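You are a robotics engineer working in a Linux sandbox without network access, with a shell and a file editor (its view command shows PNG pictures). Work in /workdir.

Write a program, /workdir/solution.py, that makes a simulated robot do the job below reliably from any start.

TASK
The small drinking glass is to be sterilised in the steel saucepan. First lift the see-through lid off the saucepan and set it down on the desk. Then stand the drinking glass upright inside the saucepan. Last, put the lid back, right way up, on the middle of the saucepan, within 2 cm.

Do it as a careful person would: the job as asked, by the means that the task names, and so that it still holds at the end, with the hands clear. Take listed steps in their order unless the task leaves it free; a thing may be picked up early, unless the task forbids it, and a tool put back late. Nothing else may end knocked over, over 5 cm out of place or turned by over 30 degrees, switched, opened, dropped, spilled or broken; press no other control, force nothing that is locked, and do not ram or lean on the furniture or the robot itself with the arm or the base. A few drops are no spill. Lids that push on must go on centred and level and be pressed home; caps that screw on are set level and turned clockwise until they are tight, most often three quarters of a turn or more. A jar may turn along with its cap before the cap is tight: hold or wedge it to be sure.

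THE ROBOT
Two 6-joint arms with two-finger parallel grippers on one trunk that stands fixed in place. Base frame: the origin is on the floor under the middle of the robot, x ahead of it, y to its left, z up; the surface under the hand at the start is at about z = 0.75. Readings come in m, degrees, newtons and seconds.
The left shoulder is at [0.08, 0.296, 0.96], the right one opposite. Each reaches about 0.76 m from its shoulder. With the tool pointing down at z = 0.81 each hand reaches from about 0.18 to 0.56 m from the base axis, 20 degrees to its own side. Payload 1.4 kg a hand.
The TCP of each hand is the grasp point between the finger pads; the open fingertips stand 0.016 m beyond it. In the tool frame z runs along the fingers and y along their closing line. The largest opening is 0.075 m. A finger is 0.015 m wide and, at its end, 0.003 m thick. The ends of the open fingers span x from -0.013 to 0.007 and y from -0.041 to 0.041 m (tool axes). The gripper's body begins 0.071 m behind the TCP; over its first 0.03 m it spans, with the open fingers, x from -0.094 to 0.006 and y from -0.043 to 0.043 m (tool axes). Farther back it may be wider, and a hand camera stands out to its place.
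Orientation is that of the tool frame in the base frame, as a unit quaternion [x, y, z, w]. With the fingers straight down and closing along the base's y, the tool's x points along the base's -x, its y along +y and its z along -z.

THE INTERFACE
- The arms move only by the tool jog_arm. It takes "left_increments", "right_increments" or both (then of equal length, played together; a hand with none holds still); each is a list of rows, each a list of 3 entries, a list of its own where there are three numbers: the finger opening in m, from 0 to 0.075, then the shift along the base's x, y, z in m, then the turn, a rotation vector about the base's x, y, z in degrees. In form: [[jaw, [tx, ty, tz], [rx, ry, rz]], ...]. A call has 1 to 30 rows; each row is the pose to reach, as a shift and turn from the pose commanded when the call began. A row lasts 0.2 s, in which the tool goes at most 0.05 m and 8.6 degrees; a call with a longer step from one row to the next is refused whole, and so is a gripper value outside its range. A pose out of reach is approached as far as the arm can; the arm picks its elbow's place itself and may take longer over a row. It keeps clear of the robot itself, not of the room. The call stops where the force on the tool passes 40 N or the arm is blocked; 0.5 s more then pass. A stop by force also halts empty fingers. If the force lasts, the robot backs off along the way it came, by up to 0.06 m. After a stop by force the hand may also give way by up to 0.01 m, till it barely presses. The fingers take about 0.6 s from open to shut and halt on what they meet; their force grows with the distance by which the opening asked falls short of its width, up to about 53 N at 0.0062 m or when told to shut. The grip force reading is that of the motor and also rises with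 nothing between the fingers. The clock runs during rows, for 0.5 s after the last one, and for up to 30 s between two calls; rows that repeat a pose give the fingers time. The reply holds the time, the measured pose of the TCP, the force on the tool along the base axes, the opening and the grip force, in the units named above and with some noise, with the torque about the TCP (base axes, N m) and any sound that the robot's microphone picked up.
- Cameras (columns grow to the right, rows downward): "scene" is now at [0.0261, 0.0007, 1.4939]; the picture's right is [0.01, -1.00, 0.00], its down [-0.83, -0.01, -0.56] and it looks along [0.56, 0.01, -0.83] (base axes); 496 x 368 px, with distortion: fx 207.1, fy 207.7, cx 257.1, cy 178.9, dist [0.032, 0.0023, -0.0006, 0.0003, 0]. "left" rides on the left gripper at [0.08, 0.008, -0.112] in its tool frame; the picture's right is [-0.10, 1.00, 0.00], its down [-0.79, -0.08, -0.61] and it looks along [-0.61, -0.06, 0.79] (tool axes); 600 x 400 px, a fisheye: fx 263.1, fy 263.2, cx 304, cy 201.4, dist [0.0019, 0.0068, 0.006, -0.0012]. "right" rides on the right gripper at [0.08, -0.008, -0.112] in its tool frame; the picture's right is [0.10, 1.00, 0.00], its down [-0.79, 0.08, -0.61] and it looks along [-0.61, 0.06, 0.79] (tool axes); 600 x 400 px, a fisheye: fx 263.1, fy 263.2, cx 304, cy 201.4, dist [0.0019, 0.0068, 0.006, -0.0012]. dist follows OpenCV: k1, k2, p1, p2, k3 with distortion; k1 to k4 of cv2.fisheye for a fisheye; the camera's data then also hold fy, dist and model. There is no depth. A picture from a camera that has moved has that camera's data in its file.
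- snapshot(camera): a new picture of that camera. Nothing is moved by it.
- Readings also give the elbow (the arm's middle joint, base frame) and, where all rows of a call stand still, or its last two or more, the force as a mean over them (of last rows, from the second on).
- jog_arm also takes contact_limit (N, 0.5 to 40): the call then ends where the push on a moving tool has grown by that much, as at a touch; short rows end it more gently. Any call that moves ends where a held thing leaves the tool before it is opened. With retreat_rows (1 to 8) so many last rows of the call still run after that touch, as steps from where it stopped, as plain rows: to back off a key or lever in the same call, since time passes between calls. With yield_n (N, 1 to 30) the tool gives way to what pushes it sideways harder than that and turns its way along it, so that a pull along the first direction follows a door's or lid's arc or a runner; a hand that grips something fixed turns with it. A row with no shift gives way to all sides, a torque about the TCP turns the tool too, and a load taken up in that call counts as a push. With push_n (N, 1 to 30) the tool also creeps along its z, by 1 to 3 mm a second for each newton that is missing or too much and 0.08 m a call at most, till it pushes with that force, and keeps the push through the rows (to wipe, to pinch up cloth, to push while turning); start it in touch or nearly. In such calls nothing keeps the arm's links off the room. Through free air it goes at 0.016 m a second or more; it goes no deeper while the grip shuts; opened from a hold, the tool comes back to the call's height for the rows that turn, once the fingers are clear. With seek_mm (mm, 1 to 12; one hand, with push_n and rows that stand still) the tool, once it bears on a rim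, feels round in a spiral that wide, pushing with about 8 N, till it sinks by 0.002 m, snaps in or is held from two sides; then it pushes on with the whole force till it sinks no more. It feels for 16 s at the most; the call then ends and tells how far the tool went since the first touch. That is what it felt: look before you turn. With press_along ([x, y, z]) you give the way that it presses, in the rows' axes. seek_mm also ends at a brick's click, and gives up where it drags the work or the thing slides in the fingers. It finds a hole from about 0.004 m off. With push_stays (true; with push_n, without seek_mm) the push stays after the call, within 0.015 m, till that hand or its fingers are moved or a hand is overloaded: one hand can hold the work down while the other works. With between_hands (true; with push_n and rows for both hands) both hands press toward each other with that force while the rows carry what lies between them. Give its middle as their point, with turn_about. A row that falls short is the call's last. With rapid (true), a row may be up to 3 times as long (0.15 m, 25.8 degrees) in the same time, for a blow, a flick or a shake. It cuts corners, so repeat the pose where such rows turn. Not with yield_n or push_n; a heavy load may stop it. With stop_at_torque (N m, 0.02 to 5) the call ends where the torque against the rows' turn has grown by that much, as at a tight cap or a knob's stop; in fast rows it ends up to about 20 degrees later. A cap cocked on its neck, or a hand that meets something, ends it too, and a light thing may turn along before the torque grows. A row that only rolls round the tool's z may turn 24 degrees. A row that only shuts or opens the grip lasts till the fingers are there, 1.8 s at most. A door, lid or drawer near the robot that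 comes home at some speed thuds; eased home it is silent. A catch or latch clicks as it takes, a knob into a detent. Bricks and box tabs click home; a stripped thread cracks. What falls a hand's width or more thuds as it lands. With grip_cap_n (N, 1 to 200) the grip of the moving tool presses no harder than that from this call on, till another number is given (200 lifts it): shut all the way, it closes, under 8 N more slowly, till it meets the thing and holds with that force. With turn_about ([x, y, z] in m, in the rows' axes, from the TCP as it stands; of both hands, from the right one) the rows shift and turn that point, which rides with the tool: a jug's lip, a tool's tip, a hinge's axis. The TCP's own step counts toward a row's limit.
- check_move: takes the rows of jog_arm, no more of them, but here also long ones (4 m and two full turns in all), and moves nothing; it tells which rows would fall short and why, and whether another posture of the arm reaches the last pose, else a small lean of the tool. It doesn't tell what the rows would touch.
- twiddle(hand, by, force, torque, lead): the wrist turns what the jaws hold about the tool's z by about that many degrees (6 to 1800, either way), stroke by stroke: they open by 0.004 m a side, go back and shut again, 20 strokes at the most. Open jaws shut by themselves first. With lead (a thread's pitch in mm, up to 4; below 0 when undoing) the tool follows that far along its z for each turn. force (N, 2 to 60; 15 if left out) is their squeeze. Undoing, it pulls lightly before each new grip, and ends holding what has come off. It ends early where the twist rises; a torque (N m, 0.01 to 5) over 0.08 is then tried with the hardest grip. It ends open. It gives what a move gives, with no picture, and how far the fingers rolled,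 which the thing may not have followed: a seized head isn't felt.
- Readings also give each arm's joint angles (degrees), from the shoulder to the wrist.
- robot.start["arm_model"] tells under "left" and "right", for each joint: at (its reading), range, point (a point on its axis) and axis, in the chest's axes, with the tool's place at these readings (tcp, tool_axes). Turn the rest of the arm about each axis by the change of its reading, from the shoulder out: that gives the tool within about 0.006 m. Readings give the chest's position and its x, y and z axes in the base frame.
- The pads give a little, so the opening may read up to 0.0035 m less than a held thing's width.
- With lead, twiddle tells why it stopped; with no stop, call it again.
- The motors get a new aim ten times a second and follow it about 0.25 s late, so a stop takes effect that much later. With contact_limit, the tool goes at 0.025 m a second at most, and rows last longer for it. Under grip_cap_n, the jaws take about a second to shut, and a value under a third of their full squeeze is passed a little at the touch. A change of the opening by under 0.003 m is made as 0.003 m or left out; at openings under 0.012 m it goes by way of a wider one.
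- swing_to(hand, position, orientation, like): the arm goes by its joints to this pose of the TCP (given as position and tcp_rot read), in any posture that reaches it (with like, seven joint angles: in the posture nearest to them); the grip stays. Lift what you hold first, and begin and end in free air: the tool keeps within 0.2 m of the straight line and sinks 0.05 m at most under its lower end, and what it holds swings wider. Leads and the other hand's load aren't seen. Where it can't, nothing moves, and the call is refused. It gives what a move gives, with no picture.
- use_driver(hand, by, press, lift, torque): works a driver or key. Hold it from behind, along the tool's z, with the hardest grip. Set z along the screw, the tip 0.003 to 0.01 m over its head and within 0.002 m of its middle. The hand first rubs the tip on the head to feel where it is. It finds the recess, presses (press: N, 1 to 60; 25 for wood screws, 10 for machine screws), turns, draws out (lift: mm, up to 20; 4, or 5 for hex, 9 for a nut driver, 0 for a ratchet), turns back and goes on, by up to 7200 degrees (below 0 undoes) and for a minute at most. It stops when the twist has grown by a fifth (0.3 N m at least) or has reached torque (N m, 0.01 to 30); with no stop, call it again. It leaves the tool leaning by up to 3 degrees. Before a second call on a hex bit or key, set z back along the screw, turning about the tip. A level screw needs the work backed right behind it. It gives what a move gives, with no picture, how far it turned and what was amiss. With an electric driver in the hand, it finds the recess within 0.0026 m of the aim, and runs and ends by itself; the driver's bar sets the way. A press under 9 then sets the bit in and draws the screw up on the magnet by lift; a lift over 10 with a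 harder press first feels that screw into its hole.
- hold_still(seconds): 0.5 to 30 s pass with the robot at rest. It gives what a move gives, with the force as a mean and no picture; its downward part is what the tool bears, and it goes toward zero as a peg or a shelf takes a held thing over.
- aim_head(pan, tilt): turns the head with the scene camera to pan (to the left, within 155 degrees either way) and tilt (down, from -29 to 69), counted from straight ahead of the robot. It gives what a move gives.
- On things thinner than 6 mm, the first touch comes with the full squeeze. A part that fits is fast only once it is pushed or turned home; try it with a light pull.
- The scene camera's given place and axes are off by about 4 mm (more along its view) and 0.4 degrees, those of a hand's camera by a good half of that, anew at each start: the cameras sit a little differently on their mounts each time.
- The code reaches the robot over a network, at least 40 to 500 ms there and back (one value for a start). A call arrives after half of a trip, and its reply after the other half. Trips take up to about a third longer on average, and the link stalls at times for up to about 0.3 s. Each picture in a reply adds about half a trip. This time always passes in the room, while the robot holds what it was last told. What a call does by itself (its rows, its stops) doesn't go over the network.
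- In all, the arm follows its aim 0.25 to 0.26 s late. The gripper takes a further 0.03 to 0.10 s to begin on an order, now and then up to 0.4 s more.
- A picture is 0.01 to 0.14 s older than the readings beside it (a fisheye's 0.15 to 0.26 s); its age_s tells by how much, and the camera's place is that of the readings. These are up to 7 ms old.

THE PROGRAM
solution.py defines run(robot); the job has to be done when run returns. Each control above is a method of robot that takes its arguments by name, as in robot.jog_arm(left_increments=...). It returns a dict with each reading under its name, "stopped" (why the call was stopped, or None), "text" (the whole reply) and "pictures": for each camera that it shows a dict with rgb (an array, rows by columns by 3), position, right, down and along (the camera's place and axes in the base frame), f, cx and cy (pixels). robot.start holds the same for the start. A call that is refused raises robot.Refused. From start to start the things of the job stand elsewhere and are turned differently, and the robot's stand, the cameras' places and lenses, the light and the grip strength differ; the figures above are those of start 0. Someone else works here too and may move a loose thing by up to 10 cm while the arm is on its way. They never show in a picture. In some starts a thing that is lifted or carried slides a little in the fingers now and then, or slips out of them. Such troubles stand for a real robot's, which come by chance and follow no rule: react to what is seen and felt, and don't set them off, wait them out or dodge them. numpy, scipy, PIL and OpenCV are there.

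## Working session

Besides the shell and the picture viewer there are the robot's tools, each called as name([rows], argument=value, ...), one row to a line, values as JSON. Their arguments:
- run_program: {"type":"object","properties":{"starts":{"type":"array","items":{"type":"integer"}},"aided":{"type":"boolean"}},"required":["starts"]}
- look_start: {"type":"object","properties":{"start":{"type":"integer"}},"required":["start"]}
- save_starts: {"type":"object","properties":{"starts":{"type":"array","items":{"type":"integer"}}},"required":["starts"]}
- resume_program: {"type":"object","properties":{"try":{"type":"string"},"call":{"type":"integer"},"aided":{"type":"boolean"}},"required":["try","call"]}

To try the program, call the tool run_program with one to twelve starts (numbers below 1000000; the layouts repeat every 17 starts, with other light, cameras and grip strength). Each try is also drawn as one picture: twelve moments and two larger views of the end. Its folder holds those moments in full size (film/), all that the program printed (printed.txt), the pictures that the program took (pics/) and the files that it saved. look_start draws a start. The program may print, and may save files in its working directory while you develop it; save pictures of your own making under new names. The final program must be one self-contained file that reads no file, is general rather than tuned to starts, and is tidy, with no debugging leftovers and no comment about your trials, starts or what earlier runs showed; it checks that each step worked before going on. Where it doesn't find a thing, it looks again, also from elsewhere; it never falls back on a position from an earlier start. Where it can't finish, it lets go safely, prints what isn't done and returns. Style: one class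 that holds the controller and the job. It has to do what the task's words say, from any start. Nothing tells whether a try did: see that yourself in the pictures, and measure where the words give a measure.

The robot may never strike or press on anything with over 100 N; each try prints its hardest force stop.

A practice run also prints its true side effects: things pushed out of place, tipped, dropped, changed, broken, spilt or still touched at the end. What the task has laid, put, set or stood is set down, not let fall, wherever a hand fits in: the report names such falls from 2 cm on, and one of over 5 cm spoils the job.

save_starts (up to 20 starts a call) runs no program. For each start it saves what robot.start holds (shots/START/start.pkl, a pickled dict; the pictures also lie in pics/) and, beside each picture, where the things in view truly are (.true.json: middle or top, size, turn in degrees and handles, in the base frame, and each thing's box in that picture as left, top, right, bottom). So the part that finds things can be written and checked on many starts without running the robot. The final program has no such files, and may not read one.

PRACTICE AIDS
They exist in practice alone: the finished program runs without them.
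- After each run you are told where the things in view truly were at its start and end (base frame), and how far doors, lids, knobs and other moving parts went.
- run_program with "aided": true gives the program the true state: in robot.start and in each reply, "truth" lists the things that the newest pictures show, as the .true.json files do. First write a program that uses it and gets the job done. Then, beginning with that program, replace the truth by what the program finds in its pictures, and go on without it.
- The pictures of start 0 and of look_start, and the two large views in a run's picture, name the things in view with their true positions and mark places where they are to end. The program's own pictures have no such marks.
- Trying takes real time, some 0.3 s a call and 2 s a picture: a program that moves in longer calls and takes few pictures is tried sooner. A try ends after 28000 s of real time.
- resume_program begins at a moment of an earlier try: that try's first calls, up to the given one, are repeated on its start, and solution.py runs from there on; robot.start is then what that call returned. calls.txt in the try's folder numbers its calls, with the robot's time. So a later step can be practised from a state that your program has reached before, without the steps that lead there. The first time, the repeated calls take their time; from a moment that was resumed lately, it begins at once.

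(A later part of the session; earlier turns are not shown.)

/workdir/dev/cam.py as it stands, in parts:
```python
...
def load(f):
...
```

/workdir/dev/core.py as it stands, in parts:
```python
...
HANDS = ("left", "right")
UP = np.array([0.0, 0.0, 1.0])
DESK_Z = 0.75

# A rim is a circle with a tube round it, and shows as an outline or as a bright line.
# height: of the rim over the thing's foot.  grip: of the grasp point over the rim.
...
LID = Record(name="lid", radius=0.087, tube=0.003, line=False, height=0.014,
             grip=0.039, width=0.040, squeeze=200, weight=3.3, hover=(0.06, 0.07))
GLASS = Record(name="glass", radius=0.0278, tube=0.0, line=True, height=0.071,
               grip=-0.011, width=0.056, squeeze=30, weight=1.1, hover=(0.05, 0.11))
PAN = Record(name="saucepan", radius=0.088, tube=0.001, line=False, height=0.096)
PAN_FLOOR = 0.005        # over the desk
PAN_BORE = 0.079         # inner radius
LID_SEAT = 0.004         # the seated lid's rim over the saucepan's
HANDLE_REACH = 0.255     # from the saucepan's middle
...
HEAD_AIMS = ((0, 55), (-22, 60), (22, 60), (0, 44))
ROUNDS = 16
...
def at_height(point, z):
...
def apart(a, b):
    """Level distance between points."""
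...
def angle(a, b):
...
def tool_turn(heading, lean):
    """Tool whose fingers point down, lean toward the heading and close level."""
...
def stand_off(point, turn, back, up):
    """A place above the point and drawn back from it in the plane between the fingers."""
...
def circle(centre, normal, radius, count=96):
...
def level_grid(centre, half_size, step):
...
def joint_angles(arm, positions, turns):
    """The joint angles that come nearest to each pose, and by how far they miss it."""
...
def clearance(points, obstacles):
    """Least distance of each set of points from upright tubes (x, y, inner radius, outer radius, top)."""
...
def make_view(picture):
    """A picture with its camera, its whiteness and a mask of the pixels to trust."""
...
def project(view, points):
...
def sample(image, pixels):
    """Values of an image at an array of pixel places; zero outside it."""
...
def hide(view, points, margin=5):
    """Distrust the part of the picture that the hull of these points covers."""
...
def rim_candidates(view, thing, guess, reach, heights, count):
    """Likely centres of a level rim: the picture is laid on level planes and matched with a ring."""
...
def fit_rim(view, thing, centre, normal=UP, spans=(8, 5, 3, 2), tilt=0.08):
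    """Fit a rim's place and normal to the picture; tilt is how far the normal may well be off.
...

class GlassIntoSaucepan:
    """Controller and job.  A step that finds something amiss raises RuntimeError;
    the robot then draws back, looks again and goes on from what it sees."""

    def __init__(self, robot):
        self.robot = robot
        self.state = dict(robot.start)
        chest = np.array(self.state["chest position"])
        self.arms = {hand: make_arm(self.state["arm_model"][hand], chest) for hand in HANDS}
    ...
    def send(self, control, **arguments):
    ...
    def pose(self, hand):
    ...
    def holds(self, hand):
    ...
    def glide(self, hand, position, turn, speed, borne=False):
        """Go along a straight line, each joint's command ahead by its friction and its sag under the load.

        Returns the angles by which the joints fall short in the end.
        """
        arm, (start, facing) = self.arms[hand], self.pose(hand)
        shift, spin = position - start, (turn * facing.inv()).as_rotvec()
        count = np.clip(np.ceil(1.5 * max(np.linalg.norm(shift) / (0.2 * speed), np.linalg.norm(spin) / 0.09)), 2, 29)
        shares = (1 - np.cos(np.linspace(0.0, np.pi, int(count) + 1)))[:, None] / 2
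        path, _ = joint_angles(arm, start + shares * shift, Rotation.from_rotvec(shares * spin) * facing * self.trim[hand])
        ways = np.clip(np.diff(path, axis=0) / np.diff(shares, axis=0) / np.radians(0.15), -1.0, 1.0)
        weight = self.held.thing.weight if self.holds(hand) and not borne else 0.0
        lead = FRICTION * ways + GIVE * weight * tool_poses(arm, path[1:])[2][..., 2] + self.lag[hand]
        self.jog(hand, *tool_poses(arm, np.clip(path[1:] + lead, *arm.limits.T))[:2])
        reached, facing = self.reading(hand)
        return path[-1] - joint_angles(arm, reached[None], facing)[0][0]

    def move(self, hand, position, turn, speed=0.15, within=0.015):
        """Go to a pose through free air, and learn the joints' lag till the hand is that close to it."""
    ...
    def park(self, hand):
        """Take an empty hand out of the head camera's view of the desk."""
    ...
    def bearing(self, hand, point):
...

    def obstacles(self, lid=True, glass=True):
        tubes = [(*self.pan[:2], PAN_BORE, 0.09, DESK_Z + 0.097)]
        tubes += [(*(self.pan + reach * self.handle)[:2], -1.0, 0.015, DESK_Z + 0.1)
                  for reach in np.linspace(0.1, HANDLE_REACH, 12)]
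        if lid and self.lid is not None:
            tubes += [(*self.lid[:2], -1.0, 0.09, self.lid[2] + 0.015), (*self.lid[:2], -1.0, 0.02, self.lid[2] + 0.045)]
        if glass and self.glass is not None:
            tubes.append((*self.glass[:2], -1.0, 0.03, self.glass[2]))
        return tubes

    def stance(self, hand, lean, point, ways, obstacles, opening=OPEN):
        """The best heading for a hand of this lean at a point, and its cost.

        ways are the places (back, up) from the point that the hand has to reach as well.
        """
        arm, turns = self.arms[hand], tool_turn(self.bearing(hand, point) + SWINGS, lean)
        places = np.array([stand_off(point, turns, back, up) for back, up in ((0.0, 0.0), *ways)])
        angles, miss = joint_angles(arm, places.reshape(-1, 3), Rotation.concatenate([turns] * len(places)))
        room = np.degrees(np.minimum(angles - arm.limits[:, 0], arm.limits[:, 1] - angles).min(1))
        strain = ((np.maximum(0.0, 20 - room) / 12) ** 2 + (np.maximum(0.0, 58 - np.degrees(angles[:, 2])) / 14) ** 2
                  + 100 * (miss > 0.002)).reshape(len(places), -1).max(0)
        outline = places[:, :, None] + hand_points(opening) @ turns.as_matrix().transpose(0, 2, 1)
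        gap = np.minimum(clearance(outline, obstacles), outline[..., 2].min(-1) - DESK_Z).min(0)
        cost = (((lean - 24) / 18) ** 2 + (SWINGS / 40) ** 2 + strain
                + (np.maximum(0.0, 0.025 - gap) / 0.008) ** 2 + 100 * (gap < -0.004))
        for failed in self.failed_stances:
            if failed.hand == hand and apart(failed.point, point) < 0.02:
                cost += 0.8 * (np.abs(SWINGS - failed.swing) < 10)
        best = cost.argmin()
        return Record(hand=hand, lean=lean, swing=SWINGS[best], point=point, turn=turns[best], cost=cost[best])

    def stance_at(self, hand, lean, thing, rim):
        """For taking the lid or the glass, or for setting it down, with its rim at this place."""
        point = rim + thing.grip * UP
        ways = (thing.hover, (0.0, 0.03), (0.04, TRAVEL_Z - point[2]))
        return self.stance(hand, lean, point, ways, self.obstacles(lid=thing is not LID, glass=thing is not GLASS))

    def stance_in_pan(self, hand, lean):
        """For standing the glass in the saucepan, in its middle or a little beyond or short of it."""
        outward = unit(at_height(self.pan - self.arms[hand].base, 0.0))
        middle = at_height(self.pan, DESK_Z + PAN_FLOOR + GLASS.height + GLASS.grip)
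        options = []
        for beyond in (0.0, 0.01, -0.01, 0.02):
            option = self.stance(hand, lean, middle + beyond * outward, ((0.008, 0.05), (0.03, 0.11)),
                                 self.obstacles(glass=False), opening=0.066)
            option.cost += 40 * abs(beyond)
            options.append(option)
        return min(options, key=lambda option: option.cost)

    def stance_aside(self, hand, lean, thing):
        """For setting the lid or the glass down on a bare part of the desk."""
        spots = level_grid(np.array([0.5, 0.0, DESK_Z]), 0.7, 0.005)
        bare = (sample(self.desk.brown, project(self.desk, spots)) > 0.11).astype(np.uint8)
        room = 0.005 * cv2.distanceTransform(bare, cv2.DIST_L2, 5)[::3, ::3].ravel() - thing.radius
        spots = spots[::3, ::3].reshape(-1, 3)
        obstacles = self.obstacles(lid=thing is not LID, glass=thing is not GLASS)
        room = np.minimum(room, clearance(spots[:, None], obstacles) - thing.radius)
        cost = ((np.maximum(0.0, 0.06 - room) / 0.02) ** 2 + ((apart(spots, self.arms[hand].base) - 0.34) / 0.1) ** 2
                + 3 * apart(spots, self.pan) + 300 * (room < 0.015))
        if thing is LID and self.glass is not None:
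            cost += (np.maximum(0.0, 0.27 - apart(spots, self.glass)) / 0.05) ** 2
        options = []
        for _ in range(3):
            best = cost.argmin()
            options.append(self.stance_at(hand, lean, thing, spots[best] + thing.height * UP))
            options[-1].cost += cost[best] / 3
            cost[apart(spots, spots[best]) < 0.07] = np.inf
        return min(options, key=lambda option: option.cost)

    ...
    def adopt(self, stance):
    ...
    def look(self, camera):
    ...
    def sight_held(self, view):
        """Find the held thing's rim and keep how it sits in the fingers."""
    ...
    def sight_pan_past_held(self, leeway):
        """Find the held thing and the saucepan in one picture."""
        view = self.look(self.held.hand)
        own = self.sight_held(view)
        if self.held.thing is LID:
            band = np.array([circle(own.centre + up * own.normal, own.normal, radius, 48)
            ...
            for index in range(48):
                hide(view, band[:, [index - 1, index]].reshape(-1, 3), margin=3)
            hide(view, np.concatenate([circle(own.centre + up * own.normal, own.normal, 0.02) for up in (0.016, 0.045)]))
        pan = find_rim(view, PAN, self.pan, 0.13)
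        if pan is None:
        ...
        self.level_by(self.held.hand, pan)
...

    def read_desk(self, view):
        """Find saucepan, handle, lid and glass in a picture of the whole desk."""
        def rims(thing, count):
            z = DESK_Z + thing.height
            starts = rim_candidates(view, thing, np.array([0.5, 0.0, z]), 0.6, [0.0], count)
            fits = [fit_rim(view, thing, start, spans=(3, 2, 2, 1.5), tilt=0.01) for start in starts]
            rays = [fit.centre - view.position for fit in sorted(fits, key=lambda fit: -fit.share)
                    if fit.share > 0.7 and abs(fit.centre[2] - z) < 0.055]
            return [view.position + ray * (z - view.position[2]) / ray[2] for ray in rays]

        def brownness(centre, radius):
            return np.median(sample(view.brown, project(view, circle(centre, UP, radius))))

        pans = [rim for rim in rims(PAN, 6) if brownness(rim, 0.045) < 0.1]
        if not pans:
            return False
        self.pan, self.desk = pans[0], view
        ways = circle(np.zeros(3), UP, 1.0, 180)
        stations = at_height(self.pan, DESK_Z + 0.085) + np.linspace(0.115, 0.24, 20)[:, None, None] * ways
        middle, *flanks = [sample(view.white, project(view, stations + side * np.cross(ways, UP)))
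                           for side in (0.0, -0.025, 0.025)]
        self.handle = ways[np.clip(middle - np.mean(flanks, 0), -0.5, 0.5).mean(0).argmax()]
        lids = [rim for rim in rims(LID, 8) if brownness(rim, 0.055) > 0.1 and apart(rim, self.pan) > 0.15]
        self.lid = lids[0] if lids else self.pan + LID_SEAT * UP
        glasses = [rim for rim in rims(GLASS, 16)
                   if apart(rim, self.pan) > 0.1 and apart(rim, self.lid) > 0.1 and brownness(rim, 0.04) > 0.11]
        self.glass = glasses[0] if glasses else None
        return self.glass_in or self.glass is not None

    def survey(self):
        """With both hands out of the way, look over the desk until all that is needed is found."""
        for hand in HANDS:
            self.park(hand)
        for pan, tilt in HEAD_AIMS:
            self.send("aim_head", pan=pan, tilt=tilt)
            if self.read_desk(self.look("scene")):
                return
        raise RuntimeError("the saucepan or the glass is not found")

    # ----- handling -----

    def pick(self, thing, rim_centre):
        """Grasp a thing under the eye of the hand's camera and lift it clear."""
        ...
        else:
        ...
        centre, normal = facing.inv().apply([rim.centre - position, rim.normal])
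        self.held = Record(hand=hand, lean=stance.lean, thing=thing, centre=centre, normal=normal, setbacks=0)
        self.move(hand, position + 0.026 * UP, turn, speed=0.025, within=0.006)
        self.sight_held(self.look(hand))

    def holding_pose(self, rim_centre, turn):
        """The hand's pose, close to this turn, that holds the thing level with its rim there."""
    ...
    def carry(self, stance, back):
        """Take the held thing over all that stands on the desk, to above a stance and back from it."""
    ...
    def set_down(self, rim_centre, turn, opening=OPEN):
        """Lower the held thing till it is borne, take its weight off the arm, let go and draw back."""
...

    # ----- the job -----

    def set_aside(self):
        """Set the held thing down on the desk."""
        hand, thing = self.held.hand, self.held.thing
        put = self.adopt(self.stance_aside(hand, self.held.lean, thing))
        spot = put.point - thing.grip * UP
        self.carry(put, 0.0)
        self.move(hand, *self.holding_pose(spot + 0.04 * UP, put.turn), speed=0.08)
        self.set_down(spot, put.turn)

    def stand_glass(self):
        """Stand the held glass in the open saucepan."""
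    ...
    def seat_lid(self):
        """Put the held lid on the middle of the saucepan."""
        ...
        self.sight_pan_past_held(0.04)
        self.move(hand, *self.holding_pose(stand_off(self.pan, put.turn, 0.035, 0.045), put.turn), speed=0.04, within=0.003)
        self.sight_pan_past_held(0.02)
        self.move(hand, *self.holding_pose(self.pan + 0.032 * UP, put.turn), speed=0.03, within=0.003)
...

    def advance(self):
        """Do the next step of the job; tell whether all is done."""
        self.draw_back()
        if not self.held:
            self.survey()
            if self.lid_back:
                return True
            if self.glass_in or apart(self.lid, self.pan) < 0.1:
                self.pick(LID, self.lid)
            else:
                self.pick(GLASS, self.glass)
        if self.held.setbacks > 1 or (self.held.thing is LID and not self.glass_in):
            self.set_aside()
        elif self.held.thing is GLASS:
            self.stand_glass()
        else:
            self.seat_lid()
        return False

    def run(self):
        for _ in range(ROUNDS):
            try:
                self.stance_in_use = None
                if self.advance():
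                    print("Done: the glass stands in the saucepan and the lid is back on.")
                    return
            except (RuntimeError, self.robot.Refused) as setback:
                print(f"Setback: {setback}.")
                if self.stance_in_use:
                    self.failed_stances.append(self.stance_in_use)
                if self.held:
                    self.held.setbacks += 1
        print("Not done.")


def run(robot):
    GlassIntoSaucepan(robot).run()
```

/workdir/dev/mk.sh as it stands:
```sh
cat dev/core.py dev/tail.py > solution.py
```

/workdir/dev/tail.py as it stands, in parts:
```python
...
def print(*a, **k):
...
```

```bash
cd /workdir && cp dev/core.py dev/core_v2.py && cat > dev/ed.py <<'E'
s=open('dev/core.py').read()
def between(a,b,new):
    global s
    i=s.index(a);j=s.index(b,i);s=s[:i]+new+s[j:]
def rep(a,b):
    global s
    assert s.count(a)==1,(s.count(a),a);s=s.replace(a,b)

rep('''class GlassIntoSaucepan:''','''def rims_from_afar(view, thing, middle, reach, count):
    """Centres of the clear rims at the height of middle and within reach of it, the clearest first."""
    tilt = 0.05 if view.fisheye else 0.01
    fits = [fit_rim(view, thing, start, spans=(3, 2, 2, 1.5), tilt=tilt)
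            for start in rim_candidates(view, thing, middle, reach, [0.0], count)]
    rays = [fit.centre - view.position for fit in sorted(fits, key=lambda fit: -fit.share)
            if fit.share > 0.7 and abs(fit.centre[2] - middle[2]) < 0.06]
    return [view.position + ray * (middle[2] - view.position[2]) / ray[2] for ray in rays]


def brighter(view, centre, radius, than_radius):
    """How much whiter one level circle round a centre is than another."""
    first, second = [sample(view.white, project(view, circle(centre, UP, r))) for r in (radius, than_radius)]
    return np.median(first - second)


def shows_steel(view, rim):
    """Whether there is bright steel within a wide rim, rather than the desk."""
    return brighter(view, rim, 0.05, 0.125) > 0.8


def shows_lid_band(view, rim):
    """Whether a wide rim is the lid's broad band, rather than the saucepan's thin lip."""
    return brighter(view, fit_rim(view, PAN, rim, spans=(4, 3, 2, 1.5), tilt=0.02).centre, 0.082, 0.066) > 0.17


def find_handle(view, pan):
    """The way in which a bright bar stands out from the saucepan."""
    ways = circle(np.zeros(3), UP, 1.0, 180)
    stations = at_height(pan, DESK_Z + 0.085) + np.linspace(0.115, 0.24, 20)[:, None, None] * ways
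    middle, *flanks = [sample(view.white, project(view, stations + side * np.cross(ways, UP)))
                       for side in (0.0, -0.025, 0.025)]
    return ways[np.clip(middle - np.mean(flanks, 0), -1.0, 1.0).mean(0).argmax()]


class GlassIntoSaucepan:''')

rep("DESK_Z = 0.75\n","DESK_Z = 0.75\nDESK_MIDDLE = np.array([0.5, 0.0, DESK_Z])\n")

between('    def read_desk(self, view):','    # ----- handling -----','''    def read_desk(self, view):
        """Find saucepan, handle, lid and glass in a picture of the whole desk; tell whether all are found."""
        def rims(thing, count):
            return rims_from_afar(view, thing, DESK_MIDDLE + thing.height * UP, 0.65, count)

        self.desk = view
        self.pan = next((rim for rim in rims(PAN, 6) if shows_steel(view, rim)), None)
        if self.pan is None:
            return False
        self.handle = find_handle(view, self.pan)
        self.lid = next((rim for rim in rims(LID, 8) if apart(rim, self.pan) > 0.15 and not shows_steel(view, rim)),
                        self.pan + LID_SEAT * UP if shows_lid_band(view, self.pan) else None)
        if self.lid is None:
            return False
        self.glass = None
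        if not self.glass_in:
            self.glass = next((rim for rim in rims(GLASS, 16) if min(apart(rim, [self.pan, self.lid])) > 0.1
                               and brighter(view, rim, 0.045, 0.125) < 0.5), None)
        if not self.glass_in and self.glass is None and not self.is_covered():
            inside = at_height(self.pan, DESK_Z + PAN_FLOOR + GLASS.height)
            self.glass_in = bool(rims_from_afar(view, GLASS, inside, 0.05, 6))
        return self.glass_in or self.glass is not None

    def is_covered(self):
        return self.lid is not None and self.pan is not None and apart(self.lid, self.pan) < 0.1

    def survey(self):
        """Look over the desk with the head, and then with each hand, till all is found."""
        for hand in HANDS:
            self.park(hand)
        for pan, tilt in HEAD_AIMS:
            self.send("aim_head", pan=pan, tilt=tilt)
            if self.read_desk(self.look("scene")):
                return
        for hand in HANDS:
            lookout = DESK_MIDDLE + [-0.06, 0.4 * self.arms[hand].base[1], 0.33]
            self.move(hand, lookout, tool_turn(self.bearing(hand, lookout), 50.0))
            found = self.read_desk(self.look(hand))
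            self.park(hand)
            if found:
                return
        missing = PAN if self.pan is None else LID if self.lid is None else GLASS
        raise RuntimeError(f"the {missing.name} is not found")

''')

between('    def obstacles(self','    def stance(self','''    def obstacles(self, but):
        """What stands in the work space, as upright tubes, but for one thing."""
        tubes = [(*self.pan[:2], PAN_BORE, 0.09, DESK_Z + 0.097)]
        tubes += [(*(self.pan + reach * self.handle)[:2], -1.0, 0.015, DESK_Z + 0.1)
                  for reach in np.linspace(0.1, HANDLE_REACH, 12)]
        if but is not LID:
            tubes += [(*self.lid[:2], -1.0, radius, self.lid[2] + up) for radius, up in ((0.09, 0.015), (0.02, 0.045))]
        if but is not GLASS and self.glass is not None:
            tubes.append((*self.glass[:2], -1.0, 0.03, self.glass[2]))
        return tubes

    def room_on_desk(self, thing):
        """Spots on the desk, with the gap that a thing there would leave to the others and to any clutter."""
        spots = level_grid(DESK_MIDDLE, 0.7, 0.005)
        bare = sample(self.desk.brown, project(self.desk, spots)) > 0.11
        bare |= apart(spots, self.lid if thing is LID else self.glass) < thing.radius + 0.02
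        to_clutter = 0.005 * cv2.distanceTransform(bare.astype(np.uint8), cv2.DIST_L2, 5)[::2, ::2].ravel()
        spots = spots[::2, ::2].reshape(-1, 3)
        to_others = clearance(spots[:, None], self.obstacles(but=thing)) * (apart(spots, self.pan) > PAN.radius)
        return spots, to_others - thing.radius, to_clutter - thing.radius

''')
rep("self.obstacles(lid=thing is not LID, glass=thing is not GLASS))\n\n    def stance_in_pan","self.obstacles(but=thing))\n\n    def stance_in_pan")
rep("self.obstacles(glass=False), opening","self.obstacles(but=GLASS), opening")
between("        spots = level_grid(np.array([0.5, 0.0, DESK_Z]), 0.7, 0.005)\n        bare = (","        if thing is LID and self.glass is not None:",
'''        spots, to_others, to_clutter = self.room_on_desk(thing)
        cost = ((np.maximum(0.0, 0.09 - to_others) / 0.03) ** 2 + (np.maximum(0.0, 0.06 - to_clutter) / 0.02) ** 2
                + ((apart(spots, self.arms[hand].base) - 0.34) / 0.1) ** 2 + 3 * apart(spots, self.pan)
                + 300 * (np.minimum(to_others, to_clutter) < 0.015))
''')

rep('''        self.held = Record(hand=hand, lean=stance.lean, thing=thing, centre=centre, normal=normal, setbacks=0)
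        self.move(hand, position + 0.026 * UP, turn, speed=0.025, within=0.006)
        self.sight_held(self.look(hand))
''','''        self.held = Record(hand=hand, thing=thing, taken=stance, centre=centre, normal=normal, setbacks=0)
        self.move(hand, position + 0.026 * UP, turn, speed=0.025, within=0.006)
        self.sight_held(self.look(hand))
        if apart(rim_centre, self.pan) > 0.1:
            self.slide_clear(rim_centre)

    def slide_clear(self, place):
        """Take the held thing, still low over its place, out from beside the saucepan or under its handle."""
        spots, to_others, to_clutter = self.room_on_desk(self.held.thing)
        if to_others[apart(spots, place).argmin()] < 0.03:
            cost = (apart(spots, place) + 5 * np.maximum(0.0, 0.04 - to_others) + 0.5 * np.maximum(0.0, -to_clutter)
                    + (apart(spots, place) > 0.12))
            position, turn = self.pose(self.held.hand)
            self.move(self.held.hand, position + at_height(spots[cost.argmin()] - place, 0.0), turn, speed=0.04)
''')
s=s.replace("self.held.lean","self.held.taken.lean")

between("    def set_aside(self):","    def stand_glass(self):",'''    def set_aside(self):
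        """Set the held thing down on the desk."""
        self.put_at(self.adopt(self.stance_aside(self.held.hand, self.held.taken.lean, self.held.thing)))

    def put_back(self):
        """Set the held thing down where it was taken from."""
        self.put_at(self.held.taken)

''')
rep('''    # ----- the job -----
''','''    def put_at(self, stance):
        spot = stance.point - self.held.thing.grip * UP
        self.carry(stance, 0.0)
        self.move(stance.hand, *self.holding_pose(spot + 0.04 * UP, stance.turn), speed=0.08)
        self.set_down(spot, stance.turn)

    # ----- the job -----
''')

between("    def advance(self):","def run(robot):",'''    def advance(self):
        """Do the next step of the job; tell whether all is done."""
        if not self.held:
            self.survey()
            self.lid_back = self.lid_back and self.is_covered()
            if self.lid_back:
                return True
            if self.glass_in or self.is_covered():
                self.pick(LID, self.lid)
            else:
                self.pick(GLASS, self.glass)
        if self.held.setbacks > 1 or (self.held.thing is LID and not self.glass_in):
            self.set_aside()
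        elif self.held.thing is GLASS:
            self.stand_glass()
        else:
            self.seat_lid()
        return False

    def attempt(self, step):
        """Do a step, and bear in mind what went wrong in it."""
        self.stance_in_use = None
        try:
            return step()
        except (RuntimeError, self.robot.Refused) as setback:
            print(f"Setback: {setback}.")
            if self.stance_in_use:
                self.failed_stances.append(self.stance_in_use)
            if self.held:
                self.held.setbacks += 1
            return False

    def give_up(self):
        """Set down what is held, take the hands away and tell what is left undone."""
        for step in (self.set_aside, self.put_back, self.put_back):
            self.attempt(self.draw_back)
            if self.held:
                self.attempt(step)
        for hand in HANDS:
            if not self.holds(hand):
                self.attempt(lambda: self.park(hand))
        if self.lid_back:
            print("Not done: the last look over the desk has not borne out that the lid is back on.")
        elif self.glass_in:
            print("Not done: the glass stands in the saucepan, but the lid is not back on.")
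        else:
            print("Not done: the glass does not stand in the saucepan, and the lid is not put back over it.")

    def run(self):
        for _ in range(ROUNDS):
            self.attempt(self.draw_back)
            if self.attempt(self.advance):
                print("Done: the glass stands in the saucepan and the lid is back on.")
                return
        self.give_up()


''')
open('dev/core.py','w').write(s)
E
python dev/ed.py && awk 'length>120{print FILENAME": "FNR": "length}' dev/core.py
cat > dev/t12.py <<'E'
import sys,pickle,time,glob;sys.path.insert(0,'dev')
from core import *
from multiprocessing import Pool
np.set_printoptions(precision=3,suppress=True,linewidth=220)
S=pickle.load(open('dev/scenes.pkl','rb'))
st=pickle.load(open('shots/0/start.pkl','rb'))
def one(s):
    view=make_view(s['pic']);T=s['truth']
    y=np.radians(T['saucepan']['yaw']);pan=np.array(T['saucepan']['centre'])-0.083*np.array([np.cos(y),np.sin(y),0])
    c=GlassIntoSaucepan(Record(start=st));g=np.array(T['small glass']['centre']);lid=np.array(T['saucepan lid']['centre'])
    inn=apart(g,pan)<.08;c.glass_in=bool(inn and apart(lid,pan)<.05)
    t=time.time();ok=c.read_desk(view)
    if not ok or c.glass_in!=inn: print('BAD',s['run'],ok,c.glass_in,inn,c.pan,c.lid,c.glass);return None
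    return [apart(c.pan,pan),apart(c.lid,lid),0 if inn else apart(c.glass,g),angle(c.handle,np.array([np.cos(y),np.sin(y),0])),time.time()-t]
r=np.array([x for x in map(one,S) if x]);print(len(r),r.mean(0),r.max(0))
E
python dev/t12.py; python dev/t5.py
```

```text
dev/core.py: 396: 123
dev/core.py: 592: 121
dev/core.py: 761: 124
BAD 008_start0 True False True [0.563 0.13  0.846] [0.389 0.306 0.764] [ 0.59  -0.322  0.821]
BAD 011_start11 True False True [0.669 0.018 0.846] [0.425 0.425 0.764] [0.582 0.508 0.821]
94 [0.006 0.006 0.004 0.862 0.642] [0.017 0.017 0.015 3.    0.986]
0 True l 30 0 [0.58 0.14] 0.1 | l 30 0 [0.4  0.33] 0.4 | l 25 0 [0.32 0.01] 0.0 | l 25 0 [0.59 0.13] 0.9 | l 30 0 [0.4  0.33] 0.1 | l 30 0 [0.58 0.14] 0.1 4.4
1 True l 30 0 [0.52 0.02] 0.1 | l 30 0 [0.4  0.26] 0.4 | l 25 0 [ 0.35 -0.14] 0.0 | l 25 0 [0.53 0.02] 0.7 | l 30 0 [0.4  0.26] 0.1 | l 30 0 [0.52 0.02] 0.1 5.1
2 True l 25 0 [0.42 0.15] 0.0 | l 25 0 [0.42 0.41] 0.4 | l 20 0 [ 0.41 -0.08] 0.0 | l 20 0 [0.42 0.15] 0.5 | l 25 0 [0.42 0.41] 0.0 | l 25 0 [0.42 0.15] 0.0 5.0
3 True l 25 0 [0.54 0.17] 0.0 | l 25 0 [0.36 0.37] 0.3 | l 20 0 [ 0.27 -0.18] 0.1 | l 20 0 [0.54 0.17] 0.5 | l 25 0 [0.36 0.37] 0.0 | l 25 0 [0.54 0.17] 0.0 4.6
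4 True l 30 0 [0.57 0.12] 0.1 | l 30 0 [0.49 0.47] 1.3 | l 25 0 [ 0.28 -0.07] 0.0 | l 25 0 [0.58 0.12] 0.8 | l 30 0 [0.49 0.47] 0.1 | l 30 0 [0.57 0.12] 0.1 4.6
5 True l 35 0 [0.62 0.14] 0.9 | l 35 0 [0.4  0.29] 0.6 | l 30 0 [ 0.43 -0.02] 0.1 | l 30 0 [0.62 0.14] 2.1 | l 35 0 [0.4  0.29] 0.4 | l 35 0 [0.62 0.14] 0.9 4.3
6 True l 25 0 [0.54 0.16] 0.0 | l 25 0 [0.42 0.4 ] 0.3 | l 20 0 [ 0.38 -0.08] 0.0 | l 20 0 [0.54 0.16] 0.5 | l 25 0 [0.42 0.4 ] 0.0 | l 25 0 [0.54 0.16] 0.0 4.9
7 True r 25 0 [0.42 0.07] 0.0 | r 25 0 [ 0.33 -0.34] 0.9 | r 20 0 [ 0.29 -0.12] 0.0 | r 20 0 [0.42 0.07] 0.5 | r 25 0 [ 0.33 -0.34] 0.0 | r 25 0 [0.42 0.07] 0.0 5.1
8 True l 25 0 [0.54 0.19] 0.0 | l 25 0 [0.36 0.38] 1.0 | l 40 0 [ 0.51 -0.12] 0.9 | l 40 0 [0.55 0.19] 3.3 | l 25 0 [0.36 0.38] 0.0 | l 25 0 [0.54 0.19] 0.0 4.3
9 True l 25 0 [0.48 0.01] 0.0 | l 25 0 [0.39 0.26] 0.3 | l 20 0 [ 0.3 -0.1] 0.0 | l 20 0 [0.48 0.01] 0.5 | l 25 0 [0.39 0.26] 0.0 | l 25 0 [0.48 0.01] 0.0 5.3
10 True r 40 0 [ 0.61 -0.08] 0.8 | r 40 0 [ 0.4  -0.34] 1.1 | r 35 0 [ 0.33 -0.09] 0.4 | r 35 0 [ 0.62 -0.08] 2.1 | r 40 0 [ 0.4  -0.34] 0.8 | r 40 0 [ 0.61 -0.08] 0.8 4.2
11 True l 55 0 [0.68 0.02] 5.7 | l 55 0 [0.44 0.38] 3.5 | l 50 0 [ 0.37 -0.16] 2.1 | l 50 0 [0.68 0.02] 13.6 | l 55 0 [0.44 0.38] 3.0 | l 55 0 [0.68 0.02] 5.7 3.5
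12 True r 40 0 [ 0.6  -0.07] 0.8 | r 40 0 [0.38 0.07] 2.0 | r 35 0 [ 0.43 -0.18] 0.4 | r 35 0 [ 0.61 -0.07] 2.1 | r 40 0 [0.38 0.07] 0.8 | r 40 0 [ 0.6  -0.07] 0.8 4.2
13 True l 35 0 [0.6 0.1] 0.4 | l 35 0 [0.4  0.28] 0.6 | l 30 0 [ 0.38 -0.01] 0.1 | l 30 0 [0.61 0.1 ] 1.4 | l 35 0 [0.4  0.28] 0.4 | l 35 0 [0.6 0.1] 0.4 4.4
14 True l 25 0 [0.53 0.22] 0.0 | l 25 0 [0.38 0.41] 0.7 | l 30 0 [ 0.41 -0.17] 0.8 | l 30 0 [0.54 0.22] 1.1 | l 25 0 [0.38 0.41] 0.0 | l 25 0 [0.53 0.22] 0.0 4.5
15 True l 25 0 [0.51 0.11] 0.0 | l 25 0 [0.41 0.39] 0.3 | r 35 0 [ 0.45 -0.17] 0.4 | r 35 0 [0.51 0.11] 3.8 | l 25 0 [0.41 0.39] 0.0 | l 25 0 [0.51 0.11] 0.0 4.5
16 True l 25 0 [0.51 0.04] 0.0 | l 25 0 [0.4  0.28] 0.3 | r 30 0 [ 0.46 -0.27] 0.1 | r 30 0 [0.52 0.05] 1.1 | l 25 0 [0.4  0.28] 0.0 | l 25 0 [0.51 0.04] 0.0 4.4
```

```bash
cd /workdir && python - <<'E'
s=open('dev/core.py').read()
def rep(a,b):
    global s
    assert s.count(a)==1,(s.count(a),a);s=s.replace(a,b)
rep('''                               and brighter(view, rim, 0.045, 0.125) < 0.5), None)''','''                               and shows_desk(view, circle(rim, UP, 0.04)).mean() > 0.5), None)''')
rep('''def shows_steel(view, rim):''','''def shows_desk(view, points):
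    return sample(view.brown, project(view, points)) > 0.11


def shows_steel(view, rim):''')
rep('''        bare = sample(self.desk.brown, project(self.desk, spots)) > 0.11
        bare |= apart(spots, self.lid if thing is LID else self.glass) < thing.radius + 0.02
''','''        own = self.lid if thing is LID else self.glass
        bare = shows_desk(self.desk, spots) | (apart(spots, own) < thing.radius + 0.02)
''')
rep('''        path, _ = joint_angles(arm, start + shares * shift, Rotation.from_rotvec(shares * spin) * facing * self.trim[hand])
''','''        turns = Rotation.from_rotvec(shares * spin) * facing * self.trim[hand]
        path, _ = joint_angles(arm, start + shares * shift, turns)
''')
rep('''            hide(view, np.concatenate([circle(own.centre + up * own.normal, own.normal, 0.02) for up in (0.016, 0.045)]))
''','''            knob = [circle(own.centre + up * own.normal, own.normal, LID.width / 2) for up in (0.016, 0.045)]
            hide(view, np.concatenate(knob))
''')
rep('''        self.move(hand, *self.holding_pose(stand_off(self.pan, put.turn, 0.035, 0.045), put.turn), speed=0.04, within=0.003)
''','''        short_of_pan = stand_off(self.pan, put.turn, 0.035, 0.045)
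        self.move(hand, *self.holding_pose(short_of_pan, put.turn), speed=0.04, within=0.003)
''')
open('dev/core.py','w').write(s)
E
python dev/t12.py
cat > dev/t13.py <<'E'
import sys,pickle;sys.path.insert(0,'dev')
from core import *
np.set_printoptions(precision=2,suppress=True,linewidth=220)
S=pickle.load(open('dev/scenes.pkl','rb'));B=[];F=[];Tt=[]
for s in S:
    view=make_view(s['pic']);T=s['truth'];g=np.array(T['small glass']['centre'])
    b=sample(view.brown,project(view,level_grid(np.array([.38,0,.75]),.1,.005)*[1,4,1]));B.append(np.percentile(b,[25,50]))
    fits=[fit_rim(view,GLASS,x,spans=(3,2,2,1.5),tilt=.01) for x in rim_candidates(view,GLASS,DESK_MIDDLE+GLASS.height*UP,.65,[0.],16)]
    f=[0];t=[0]
    for x in fits:
        r=x.centre-view.position;p=view.position+r*(.821-view.position[2])/r[2]
        if abs(x.centre[2]-.821)>.06 or shows_desk(view,circle(p,UP,.04)).mean()<=.5: continue
        (t if apart(p,g)<.018 else f).append(x.share)
    F.append(max(f))
    if g[2]<.789: Tt.append(max(t))
print(np.min(B,0),np.max(B,0));print(np.sort(F)[-20:]);print(np.sort(Tt)[:20])
E
python dev/t13.py
```

```text
96 [0.006 0.006 0.004 0.875 0.621] [0.017 0.017 0.015 3.    0.791]
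[0.18 0.3 ] [0.36 0.42]
[0.43 0.43 0.43 0.45 0.45 0.46 0.46 0.47 0.48 0.48 0.49 0.5  0.52 0.54 0.55 0.56 0.57 0.59 0.59 0.61]
[0.86 0.88 0.88 0.89 0.89 0.9  0.9  0.92 0.92 0.93 0.94 0.94 0.95 0.95 0.95 0.95 0.96 0.96 0.96 0.99]
```

```bash
cd /workdir && sh dev/mk.sh && python -c "import solution" && rm -f log.txt && cat > dev/sum.py <<'E'
import sys,glob,pickle,numpy as np
for d in sorted(glob.glob('runs/'+sys.argv[1]+'_*')):
    try: log=pickle.load(open(d+'/log.pkl','rb'))
    except Exception: print(d,'no log');continue
    T0,T=log[0]['truth'],log[-1]['truth']
    def pan(T):
        y=np.radians(T['saucepan']['yaw']);return np.array(T['saucepan']['centre'])-0.083*np.array([np.cos(y),np.sin(y),0])
    p=pan(T);L,G=T.get('saucepan lid'),T.get('small glass')
    pr=[l.strip()[:70] for l in open(d+'/printed.txt') if not l.startswith('Done')]
    print(d[5:],'t',round(log[-1]['st']['time_s']),'pan',round(1000*np.linalg.norm(p-pan(T0))),T['saucepan']['yaw']-T0['saucepan']['yaw'],
      'lid',L and (round(1000*np.linalg.norm((L['centre']-p)[:2])),L['centre'][2],L['tilt']),'glass',G and (round(1000*np.linalg.norm((G['centre']-p)[:2])),G['centre'][2],G['tilt']),pr)
E
```

```text
(no output)
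```

run_program(starts=[2,12,8,6,9,13,34,35,36,37,38,39], aided=true)

```text
start 2: the program ran to its end; ended at 171 s after 99 calls; force stops 0; side effects: none; picture: runs/012_start2/film.png
truly, at the start (base frame, m): saucepan lid middle [0.41, 0.146, 0.865], turned 2.0 degrees; repair desk top [0.622, 0.1, 0.75], turned -90.0 degrees; small glass middle [0.407, -0.082, 0.786], turned 46.0 degrees; saucepan top [0.41, 0.146, 0.755], turned 2.0 degrees; saucepan middle [0.493, 0.15, 0.799], turned 2.0 degrees
truly, at the end (base frame, m): saucepan lid middle [0.411, 0.147, 0.866], turned 2.0 degrees; repair desk top [0.622, 0.1, 0.75], turned -90.0 degrees; small glass middle [0.415, 0.142, 0.791], turned 71.0 degrees; saucepan top [0.41, 0.146, 0.755], turned 2.0 degrees; saucepan middle [0.493, 0.149, 0.799], turned 2.0 degrees; microfibre cloth middle [0.596, -0.38, 0.772], its own corners [[0.626, -0.292, 0.753], [0.708, -0.46, 0.757], [0.566, -0.461, 0.759], [0.538, -0.3, 0.753]], 38% lying open
truly, parts that move: lid latch turns from 0 (shut) to 60 (open) degrees: -0 at the start, -0 to -0 on the way, -0 at the end
Done: the glass stands in the saucepan and the lid is back on.

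start 12: the program ran to its end; ended at 163 s after 92 calls; force stops 0; side effects: none; picture: runs/012_start12/film.png
truly, at the start (base frame, m): saucepan lid middle [0.587, -0.06, 0.865], turned 80.0 degrees; repair desk top [0.672, 0.05, 0.75], turned -90.0 degrees; small glass middle [0.418, -0.169, 0.786], turned -145.0 degrees; saucepan top [0.587, -0.06, 0.755], turned 80.0 degrees; saucepan middle [0.601, 0.022, 0.799], turned 80.0 degrees
truly, at the end (base frame, m): saucepan lid middle [0.587, -0.062, 0.865], turned 79.0 degrees; repair desk top [0.672, 0.05, 0.75], turned -90.0 degrees; small glass middle [0.593, -0.058, 0.791], turned -140.0 degrees; saucepan top [0.587, -0.061, 0.755], turned 81.0 degrees; saucepan middle [0.601, 0.021, 0.799], turned 81.0 degrees
truly, parts that move: lid latch turns from 0 (shut) to 60 (open) degrees: -0 at the start, -0 to -0 on the way, -0 at the end; rice cooker lid turns from 0 (shut) to 93 (open) degrees: -0 at the start, -0 to -0 on the way, -0 at the end; cook lever slides from 0 (shut) to 12 (open) mm: -0 at the start, -0 to -0 on the way, -0 at the end
Done: the glass stands in the saucepan and the lid is back on.

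start 8: the program ran to its end; ended at 222 s after 99 calls; force stops 0; side effects: none; picture: runs/012_start8/film.png
truly, at the start (base frame, m): saucepan lid middle [0.535, 0.19, 0.865], turned 96.0 degrees; small glass middle [0.508, -0.112, 0.786], turned 144.0 degrees; saucepan top [0.535, 0.19, 0.755], turned 96.0 degrees; saucepan middle [0.526, 0.273, 0.799], turned 96.0 degrees
truly, at the end (base frame, m): saucepan lid middle [0.536, 0.189, 0.866], turned 97.0 degrees; repair desk top [0.672, 0.15, 0.75], turned -90.0 degrees; small glass middle [0.554, 0.185, 0.791], turned 173.0 degrees; saucepan top [0.535, 0.19, 0.755], turned 96.0 degrees; saucepan middle [0.526, 0.273, 0.799], turned 96.0 degrees
truly, parts that move: lid latch turns from 0 (shut) to 60 (open) degrees: -0 at the start, -0 to -0 on the way, -0 at the end; cook lever slides from 0 (shut) to 12 (open) mm: -0 at the start, -0 to -0 on the way, -0 at the end; pen button slides from 0 (shut) to 5 (open) mm: -0 at the start, -0 to -0 on the way, -0 at the end
Done: the glass stands in the saucepan and the lid is back on.

start 6: the program ran to its end; ended at 174 s after 101 calls; force stops 0; side effects: none; picture: runs/012_start6/film.png
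truly, at the start (base frame, m): saucepan lid middle [0.547, 0.162, 0.865], turned 1.0 degrees; repair desk top [0.722, 0.1, 0.75], turned -90.0 degrees; small glass middle [0.389, -0.078, 0.786], turned 69.0 degrees; saucepan top [0.547, 0.162, 0.755], turned 1.0 degrees; saucepan middle [0.63, 0.163, 0.799], turned 1.0 degrees
truly, at the end (base frame, m): saucepan lid middle [0.548, 0.163, 0.866], turned 6.0 degrees; repair desk top [0.722, 0.1, 0.75], turned -90.0 degrees; small glass middle [0.553, 0.16, 0.791], turned 102.0 degrees; saucepan top [0.547, 0.162, 0.755], turned 1.0 degrees; saucepan middle [0.63, 0.163, 0.799], turned 1.0 degrees
truly, parts that move: pen button slides from 0 (shut) to 5 (open) mm: -0 at the start, -0 to -0 on the way, -0 at the end
Done: the glass stands in the saucepan and the lid is back on.

start 9: the program ran to its end; ended at 171 s after 98 calls; force stops 0; side effects: none; picture: runs/012_start9/film.png
truly, at the start (base frame, m): saucepan lid middle [0.484, 0.005, 0.865], turned -90.0 degrees; repair desk top [0.672, 0.05, 0.75], turned -90.0 degrees; small glass middle [0.299, -0.098, 0.786], turned -68.0 degrees; saucepan top [0.484, 0.005, 0.755], turned -90.0 degrees; saucepan middle [0.484, -0.078, 0.799], turned -90.0 degrees
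truly, at the end (base frame, m): saucepan lid middle [0.483, 0.005, 0.865], turned -93.0 degrees; repair desk top [0.672, 0.05, 0.75], turned -90.0 degrees; small glass middle [0.489, 0.001, 0.791], turned -44.0 degrees; saucepan top [0.484, 0.005, 0.755], turned -90.0 degrees; saucepan middle [0.483, -0.079, 0.799], turned -90.0 degrees
truly, parts that move: lid latch turns from 0 (shut) to 60 (open) degrees: -0 at the start, -0 to -0 on the way, -0 at the end; power bank button slides from 0 (shut) to 1 (open) mm: -0 at the start, -0 to -0 on the way, -0 at the end
Done: the glass stands in the saucepan and the lid is back on.

start 13: the program ran to its end; ended at 190 s after 102 calls; force stops 0; side effects: none; picture: runs/012_start13/film.png
truly, at the start (base frame, m): saucepan lid middle [0.608, 0.106, 0.865], turned -95.0 degrees; repair desk top [0.672, 0.15, 0.75], turned -90.0 degrees; small glass middle [0.384, -0.006, 0.786], turned 110.0 degrees; saucepan top [0.608, 0.106, 0.755], turned -95.0 degrees; saucepan middle [0.601, 0.023, 0.799], turned -95.0 degrees
truly, at the end (base frame, m): saucepan lid middle [0.608, 0.104, 0.866], turned -95.0 degrees; repair desk top [0.672, 0.15, 0.75], turned -90.0 degrees; small glass middle [0.617, 0.103, 0.791], turned 133.0 degrees; saucepan top [0.608, 0.106, 0.755], turned -95.0 degrees; saucepan middle [0.601, 0.023, 0.799], turned -95.0 degrees
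truly, parts that move: lid latch turns from 0 (shut) to 60 (open) degrees: -0 at the start, -0 to -0 on the way, -0 at the end; cook lever slides from 0 (shut) to 12 (open) mm: -0 at the start, -0 to -0 on the way, -0 at the end; rice cooker lid turns from 0 (shut) to 93 (open) degrees: -0 at the start, -0 to -0 on the way, -0 at the end
Done: the glass stands in the saucepan and the lid is back on.

start 34: the program ran to its end; ended at 174 s after 98 calls; force stops 0; side effects: none; picture: runs/012_start34/film.png
truly, at the start (base frame, m): saucepan lid middle [0.572, 0.131, 0.865], turned 38.0 degrees; repair desk top [0.672, 0.1, 0.75], turned -90.0 degrees; small glass middle [0.314, 0.006, 0.786], turned -21.0 degrees; saucepan top [0.572, 0.131, 0.755], turned 38.0 degrees; saucepan middle [0.638, 0.182, 0.799], turned 38.0 degrees
truly, at the end (base frame, m): saucepan lid middle [0.573, 0.131, 0.865], turned 36.0 degrees; repair desk top [0.672, 0.1, 0.75], turned -90.0 degrees; small glass middle [0.589, 0.126, 0.791], turned 8.0 degrees; saucepan top [0.572, 0.131, 0.755], turned 38.0 degrees; saucepan middle [0.638, 0.182, 0.799], turned 38.0 degrees
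truly, parts that move: lid latch turns from 0 (shut) to 60 (open) degrees: -0 at the start, -0 to -0 on the way, -0 at the end; cook lever slides from 0 (shut) to 12 (open) mm: -0 at the start, -0 to -0 on the way, -0 at the end
Done: the glass stands in the saucepan and the lid is back on.

start 35: the program ran to its end; ended at 193 s after 108 calls; force stops 0; side effects: none; picture: runs/012_start35/film.png
truly, at the start (base frame, m): saucepan lid middle [0.512, 0.025, 0.865], turned -92.0 degrees; small glass middle [0.345, -0.14, 0.786], turned -126.0 degrees; saucepan top [0.512, 0.025, 0.755], turned -92.0 degrees; saucepan middle [0.509, -0.058, 0.799], turned -92.0 degrees; microfibre cloth middle [0.596, -0.38, 0.772], its own corners [[0.626, -0.292, 0.753], [0.708, -0.46, 0.757], [0.566, -0.461, 0.759], [0.538, -0.3, 0.753]], 38% lying open
truly, at the end (base frame, m): saucepan lid middle [0.512, 0.025, 0.865], turned -94.0 degrees; small glass middle [0.529, 0.015, 0.791], turned -109.0 degrees; saucepan top [0.513, 0.026, 0.755], turned -92.0 degrees; saucepan middle [0.509, -0.058, 0.799], turned -92.0 degrees; microfibre cloth middle [0.596, -0.38, 0.772], its own corners [[0.626, -0.292, 0.753], [0.708, -0.46, 0.757], [0.566, -0.461, 0.759], [0.538, -0.3, 0.753]], 38% lying open
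truly, parts that move: lid latch turns from 0 (shut) to 60 (open) degrees: -0 at the start, -0 to -0 on the way, -0 at the end; cook lever slides from 0 (shut) to 12 (open) mm: -0 at the start, -0 to -0 on the way, -0 at the end; rice cooker lid turns from 0 (shut) to 93 (open) degrees: -0 at the start, -0 to -0 on the way, -0 at the end; power bank button slides from 0 (shut) to 1 (open) mm: -0 at the start, -0 to -0 on the way, -0 at the end; pen button slides from 0 (shut) to 5 (open) mm: -0 at the start, -0 to -0 on the way, -0 at the end
Setback: the lid is 5 cm from where it was seen.
Done: the glass stands in the saucepan and the lid is back on.

start 36: the program ran to its end; ended at 169 s after 103 calls; force stops 0; side effects: none; picture: runs/012_start36/film.png
truly, at the start (base frame, m): saucepan lid middle [0.41, 0.146, 0.865], turned 2.0 degrees; repair desk top [0.622, 0.1, 0.75], turned -90.0 degrees; small glass middle [0.407, -0.082, 0.786], turned 46.0 degrees; saucepan top [0.41, 0.146, 0.755], turned 2.0 degrees; saucepan middle [0.493, 0.15, 0.799], turned 2.0 degrees
truly, at the end (base frame, m): saucepan lid middle [0.412, 0.147, 0.866], turned 5.0 degrees; repair desk top [0.622, 0.1, 0.75], turned -90.0 degrees; small glass middle [0.418, 0.143, 0.791], turned 70.0 degrees; saucepan top [0.41, 0.146, 0.755], turned 2.0 degrees; saucepan middle [0.493, 0.15, 0.799], turned 2.0 degrees; microfibre cloth middle [0.596, -0.38, 0.772], its own corners [[0.626, -0.292, 0.753], [0.708, -0.46, 0.757], [0.566, -0.461, 0.759], [0.538, -0.3, 0.753]], 38% lying open
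truly, parts that move: lid latch turns from 0 (shut) to 60 (open) degrees: -0 at the start, -0 to -0 on the way, -0 at the end; pen button slides from 0 (shut) to 5 (open) mm: -0 at the start, -0 to -0 on the way, -0 at the end
Done: the glass stands in the saucepan and the lid is back on.

start 37: the program ran to its end; ended at 193 s after 95 calls; force stops 0; side effects: none; picture: runs/012_start37/film.png
truly, at the start (base frame, m): saucepan lid middle [0.528, 0.174, 0.865], turned -142.0 degrees; repair desk top [0.622, 0.1, 0.75], turned -90.0 degrees; small glass middle [0.265, -0.179, 0.786], turned 110.0 degrees; saucepan top [0.528, 0.174, 0.755], turned -142.0 degrees; saucepan middle [0.463, 0.122, 0.799], turned -142.0 degrees
truly, at the end (base frame, m): saucepan lid middle [0.529, 0.175, 0.866], turned -142.0 degrees; repair desk top [0.622, 0.1, 0.75], turned -90.0 degrees; small glass middle [0.535, 0.172, 0.791], turned 162.0 degrees; saucepan top [0.528, 0.174, 0.755], turned -142.0 degrees; saucepan middle [0.463, 0.122, 0.799], turned -142.0 degrees
truly, parts that move: lid latch turns from 0 (shut) to 60 (open) degrees: -0 at the start, -0 to -0 on the way, -0 at the end; cook lever slides from 0 (shut) to 12 (open) mm: -0 at the start, -0 to -0 on the way, -0 at the end; pen button slides from 0 (shut) to 5 (open) mm: -0 at the start, -0 to -0 on the way, -0 at the end
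Done: the glass stands in the saucepan and the lid is back on.

start 38: the program ran to its end; ended at 185 s after 105 calls; force stops 0; side effects: none; picture: runs/012_start38/film.png
truly, at the start (base frame, m): saucepan lid middle [0.564, 0.11, 0.865], turned 136.0 degrees; repair desk top [0.672, 0.1, 0.75], turned -90.0 degrees; small glass middle [0.272, -0.077, 0.786], turned 69.0 degrees; saucepan top [0.564, 0.11, 0.755], turned 136.0 degrees; saucepan middle [0.504, 0.168, 0.799], turned 136.0 degrees
truly, at the end (base frame, m): saucepan lid middle [0.565, 0.11, 0.865], turned 124.0 degrees; repair desk top [0.672, 0.1, 0.75], turned -90.0 degrees; small glass middle [0.57, 0.108, 0.791], turned 109.0 degrees; saucepan top [0.564, 0.11, 0.755], turned 136.0 degrees; saucepan middle [0.504, 0.168, 0.799], turned 136.0 degrees
truly, parts that move: lid latch turns from 0 (shut) to 60 (open) degrees: -0 at the start, -0 to -0 on the way, -0 at the end; cook lever slides from 0 (shut) to 12 (open) mm: -0 at the start, -0 to -0 on the way, -0 at the end
Setback: the lid is 6 cm from where it was seen.
Done: the glass stands in the saucepan and the lid is back on.

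start 39: the program ran to its end; ended at 215 s after 124 calls; force stops 0; side effects: none; picture: runs/012_start39/film.png
truly, at the start (base frame, m): saucepan lid middle [0.609, 0.135, 0.865], turned -84.0 degrees; repair desk top [0.672, 0.1, 0.75], turned -90.0 degrees; small glass middle [0.42, -0.023, 0.786], turned 123.0 degrees; saucepan top [0.609, 0.135, 0.755], turned -84.0 degrees; saucepan middle [0.617, 0.052, 0.799], turned -84.0 degrees
truly, at the end (base frame, m): saucepan lid middle [0.609, 0.133, 0.866], turned -67.0 degrees; repair desk top [0.672, 0.1, 0.75], turned -90.0 degrees; small glass middle [0.631, 0.127, 0.791], turned 145.0 degrees; saucepan top [0.609, 0.135, 0.755], turned -84.0 degrees; saucepan middle [0.617, 0.052, 0.799], turned -84.0 degrees
truly, parts that move: lid latch turns from 0 (shut) to 60 (open) degrees: -0 at the start, -0 to -0 on the way, -0 at the end; cook lever slides from 0 (shut) to 12 (open) mm: -0 at the start, -0 to -0 on the way, -0 at the end; power bank button slides from 0 (shut) to 1 (open) mm: -0 at the start, -0 to -0 on the way, -0 at the end
  !! 87 stopped in row 8 (left hand): the held thing left the tool; the commanded pose is now the measured one []
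Setback: the lid has left the fingers.
Done: the glass stands in the saucepan and the lid is back on.
```

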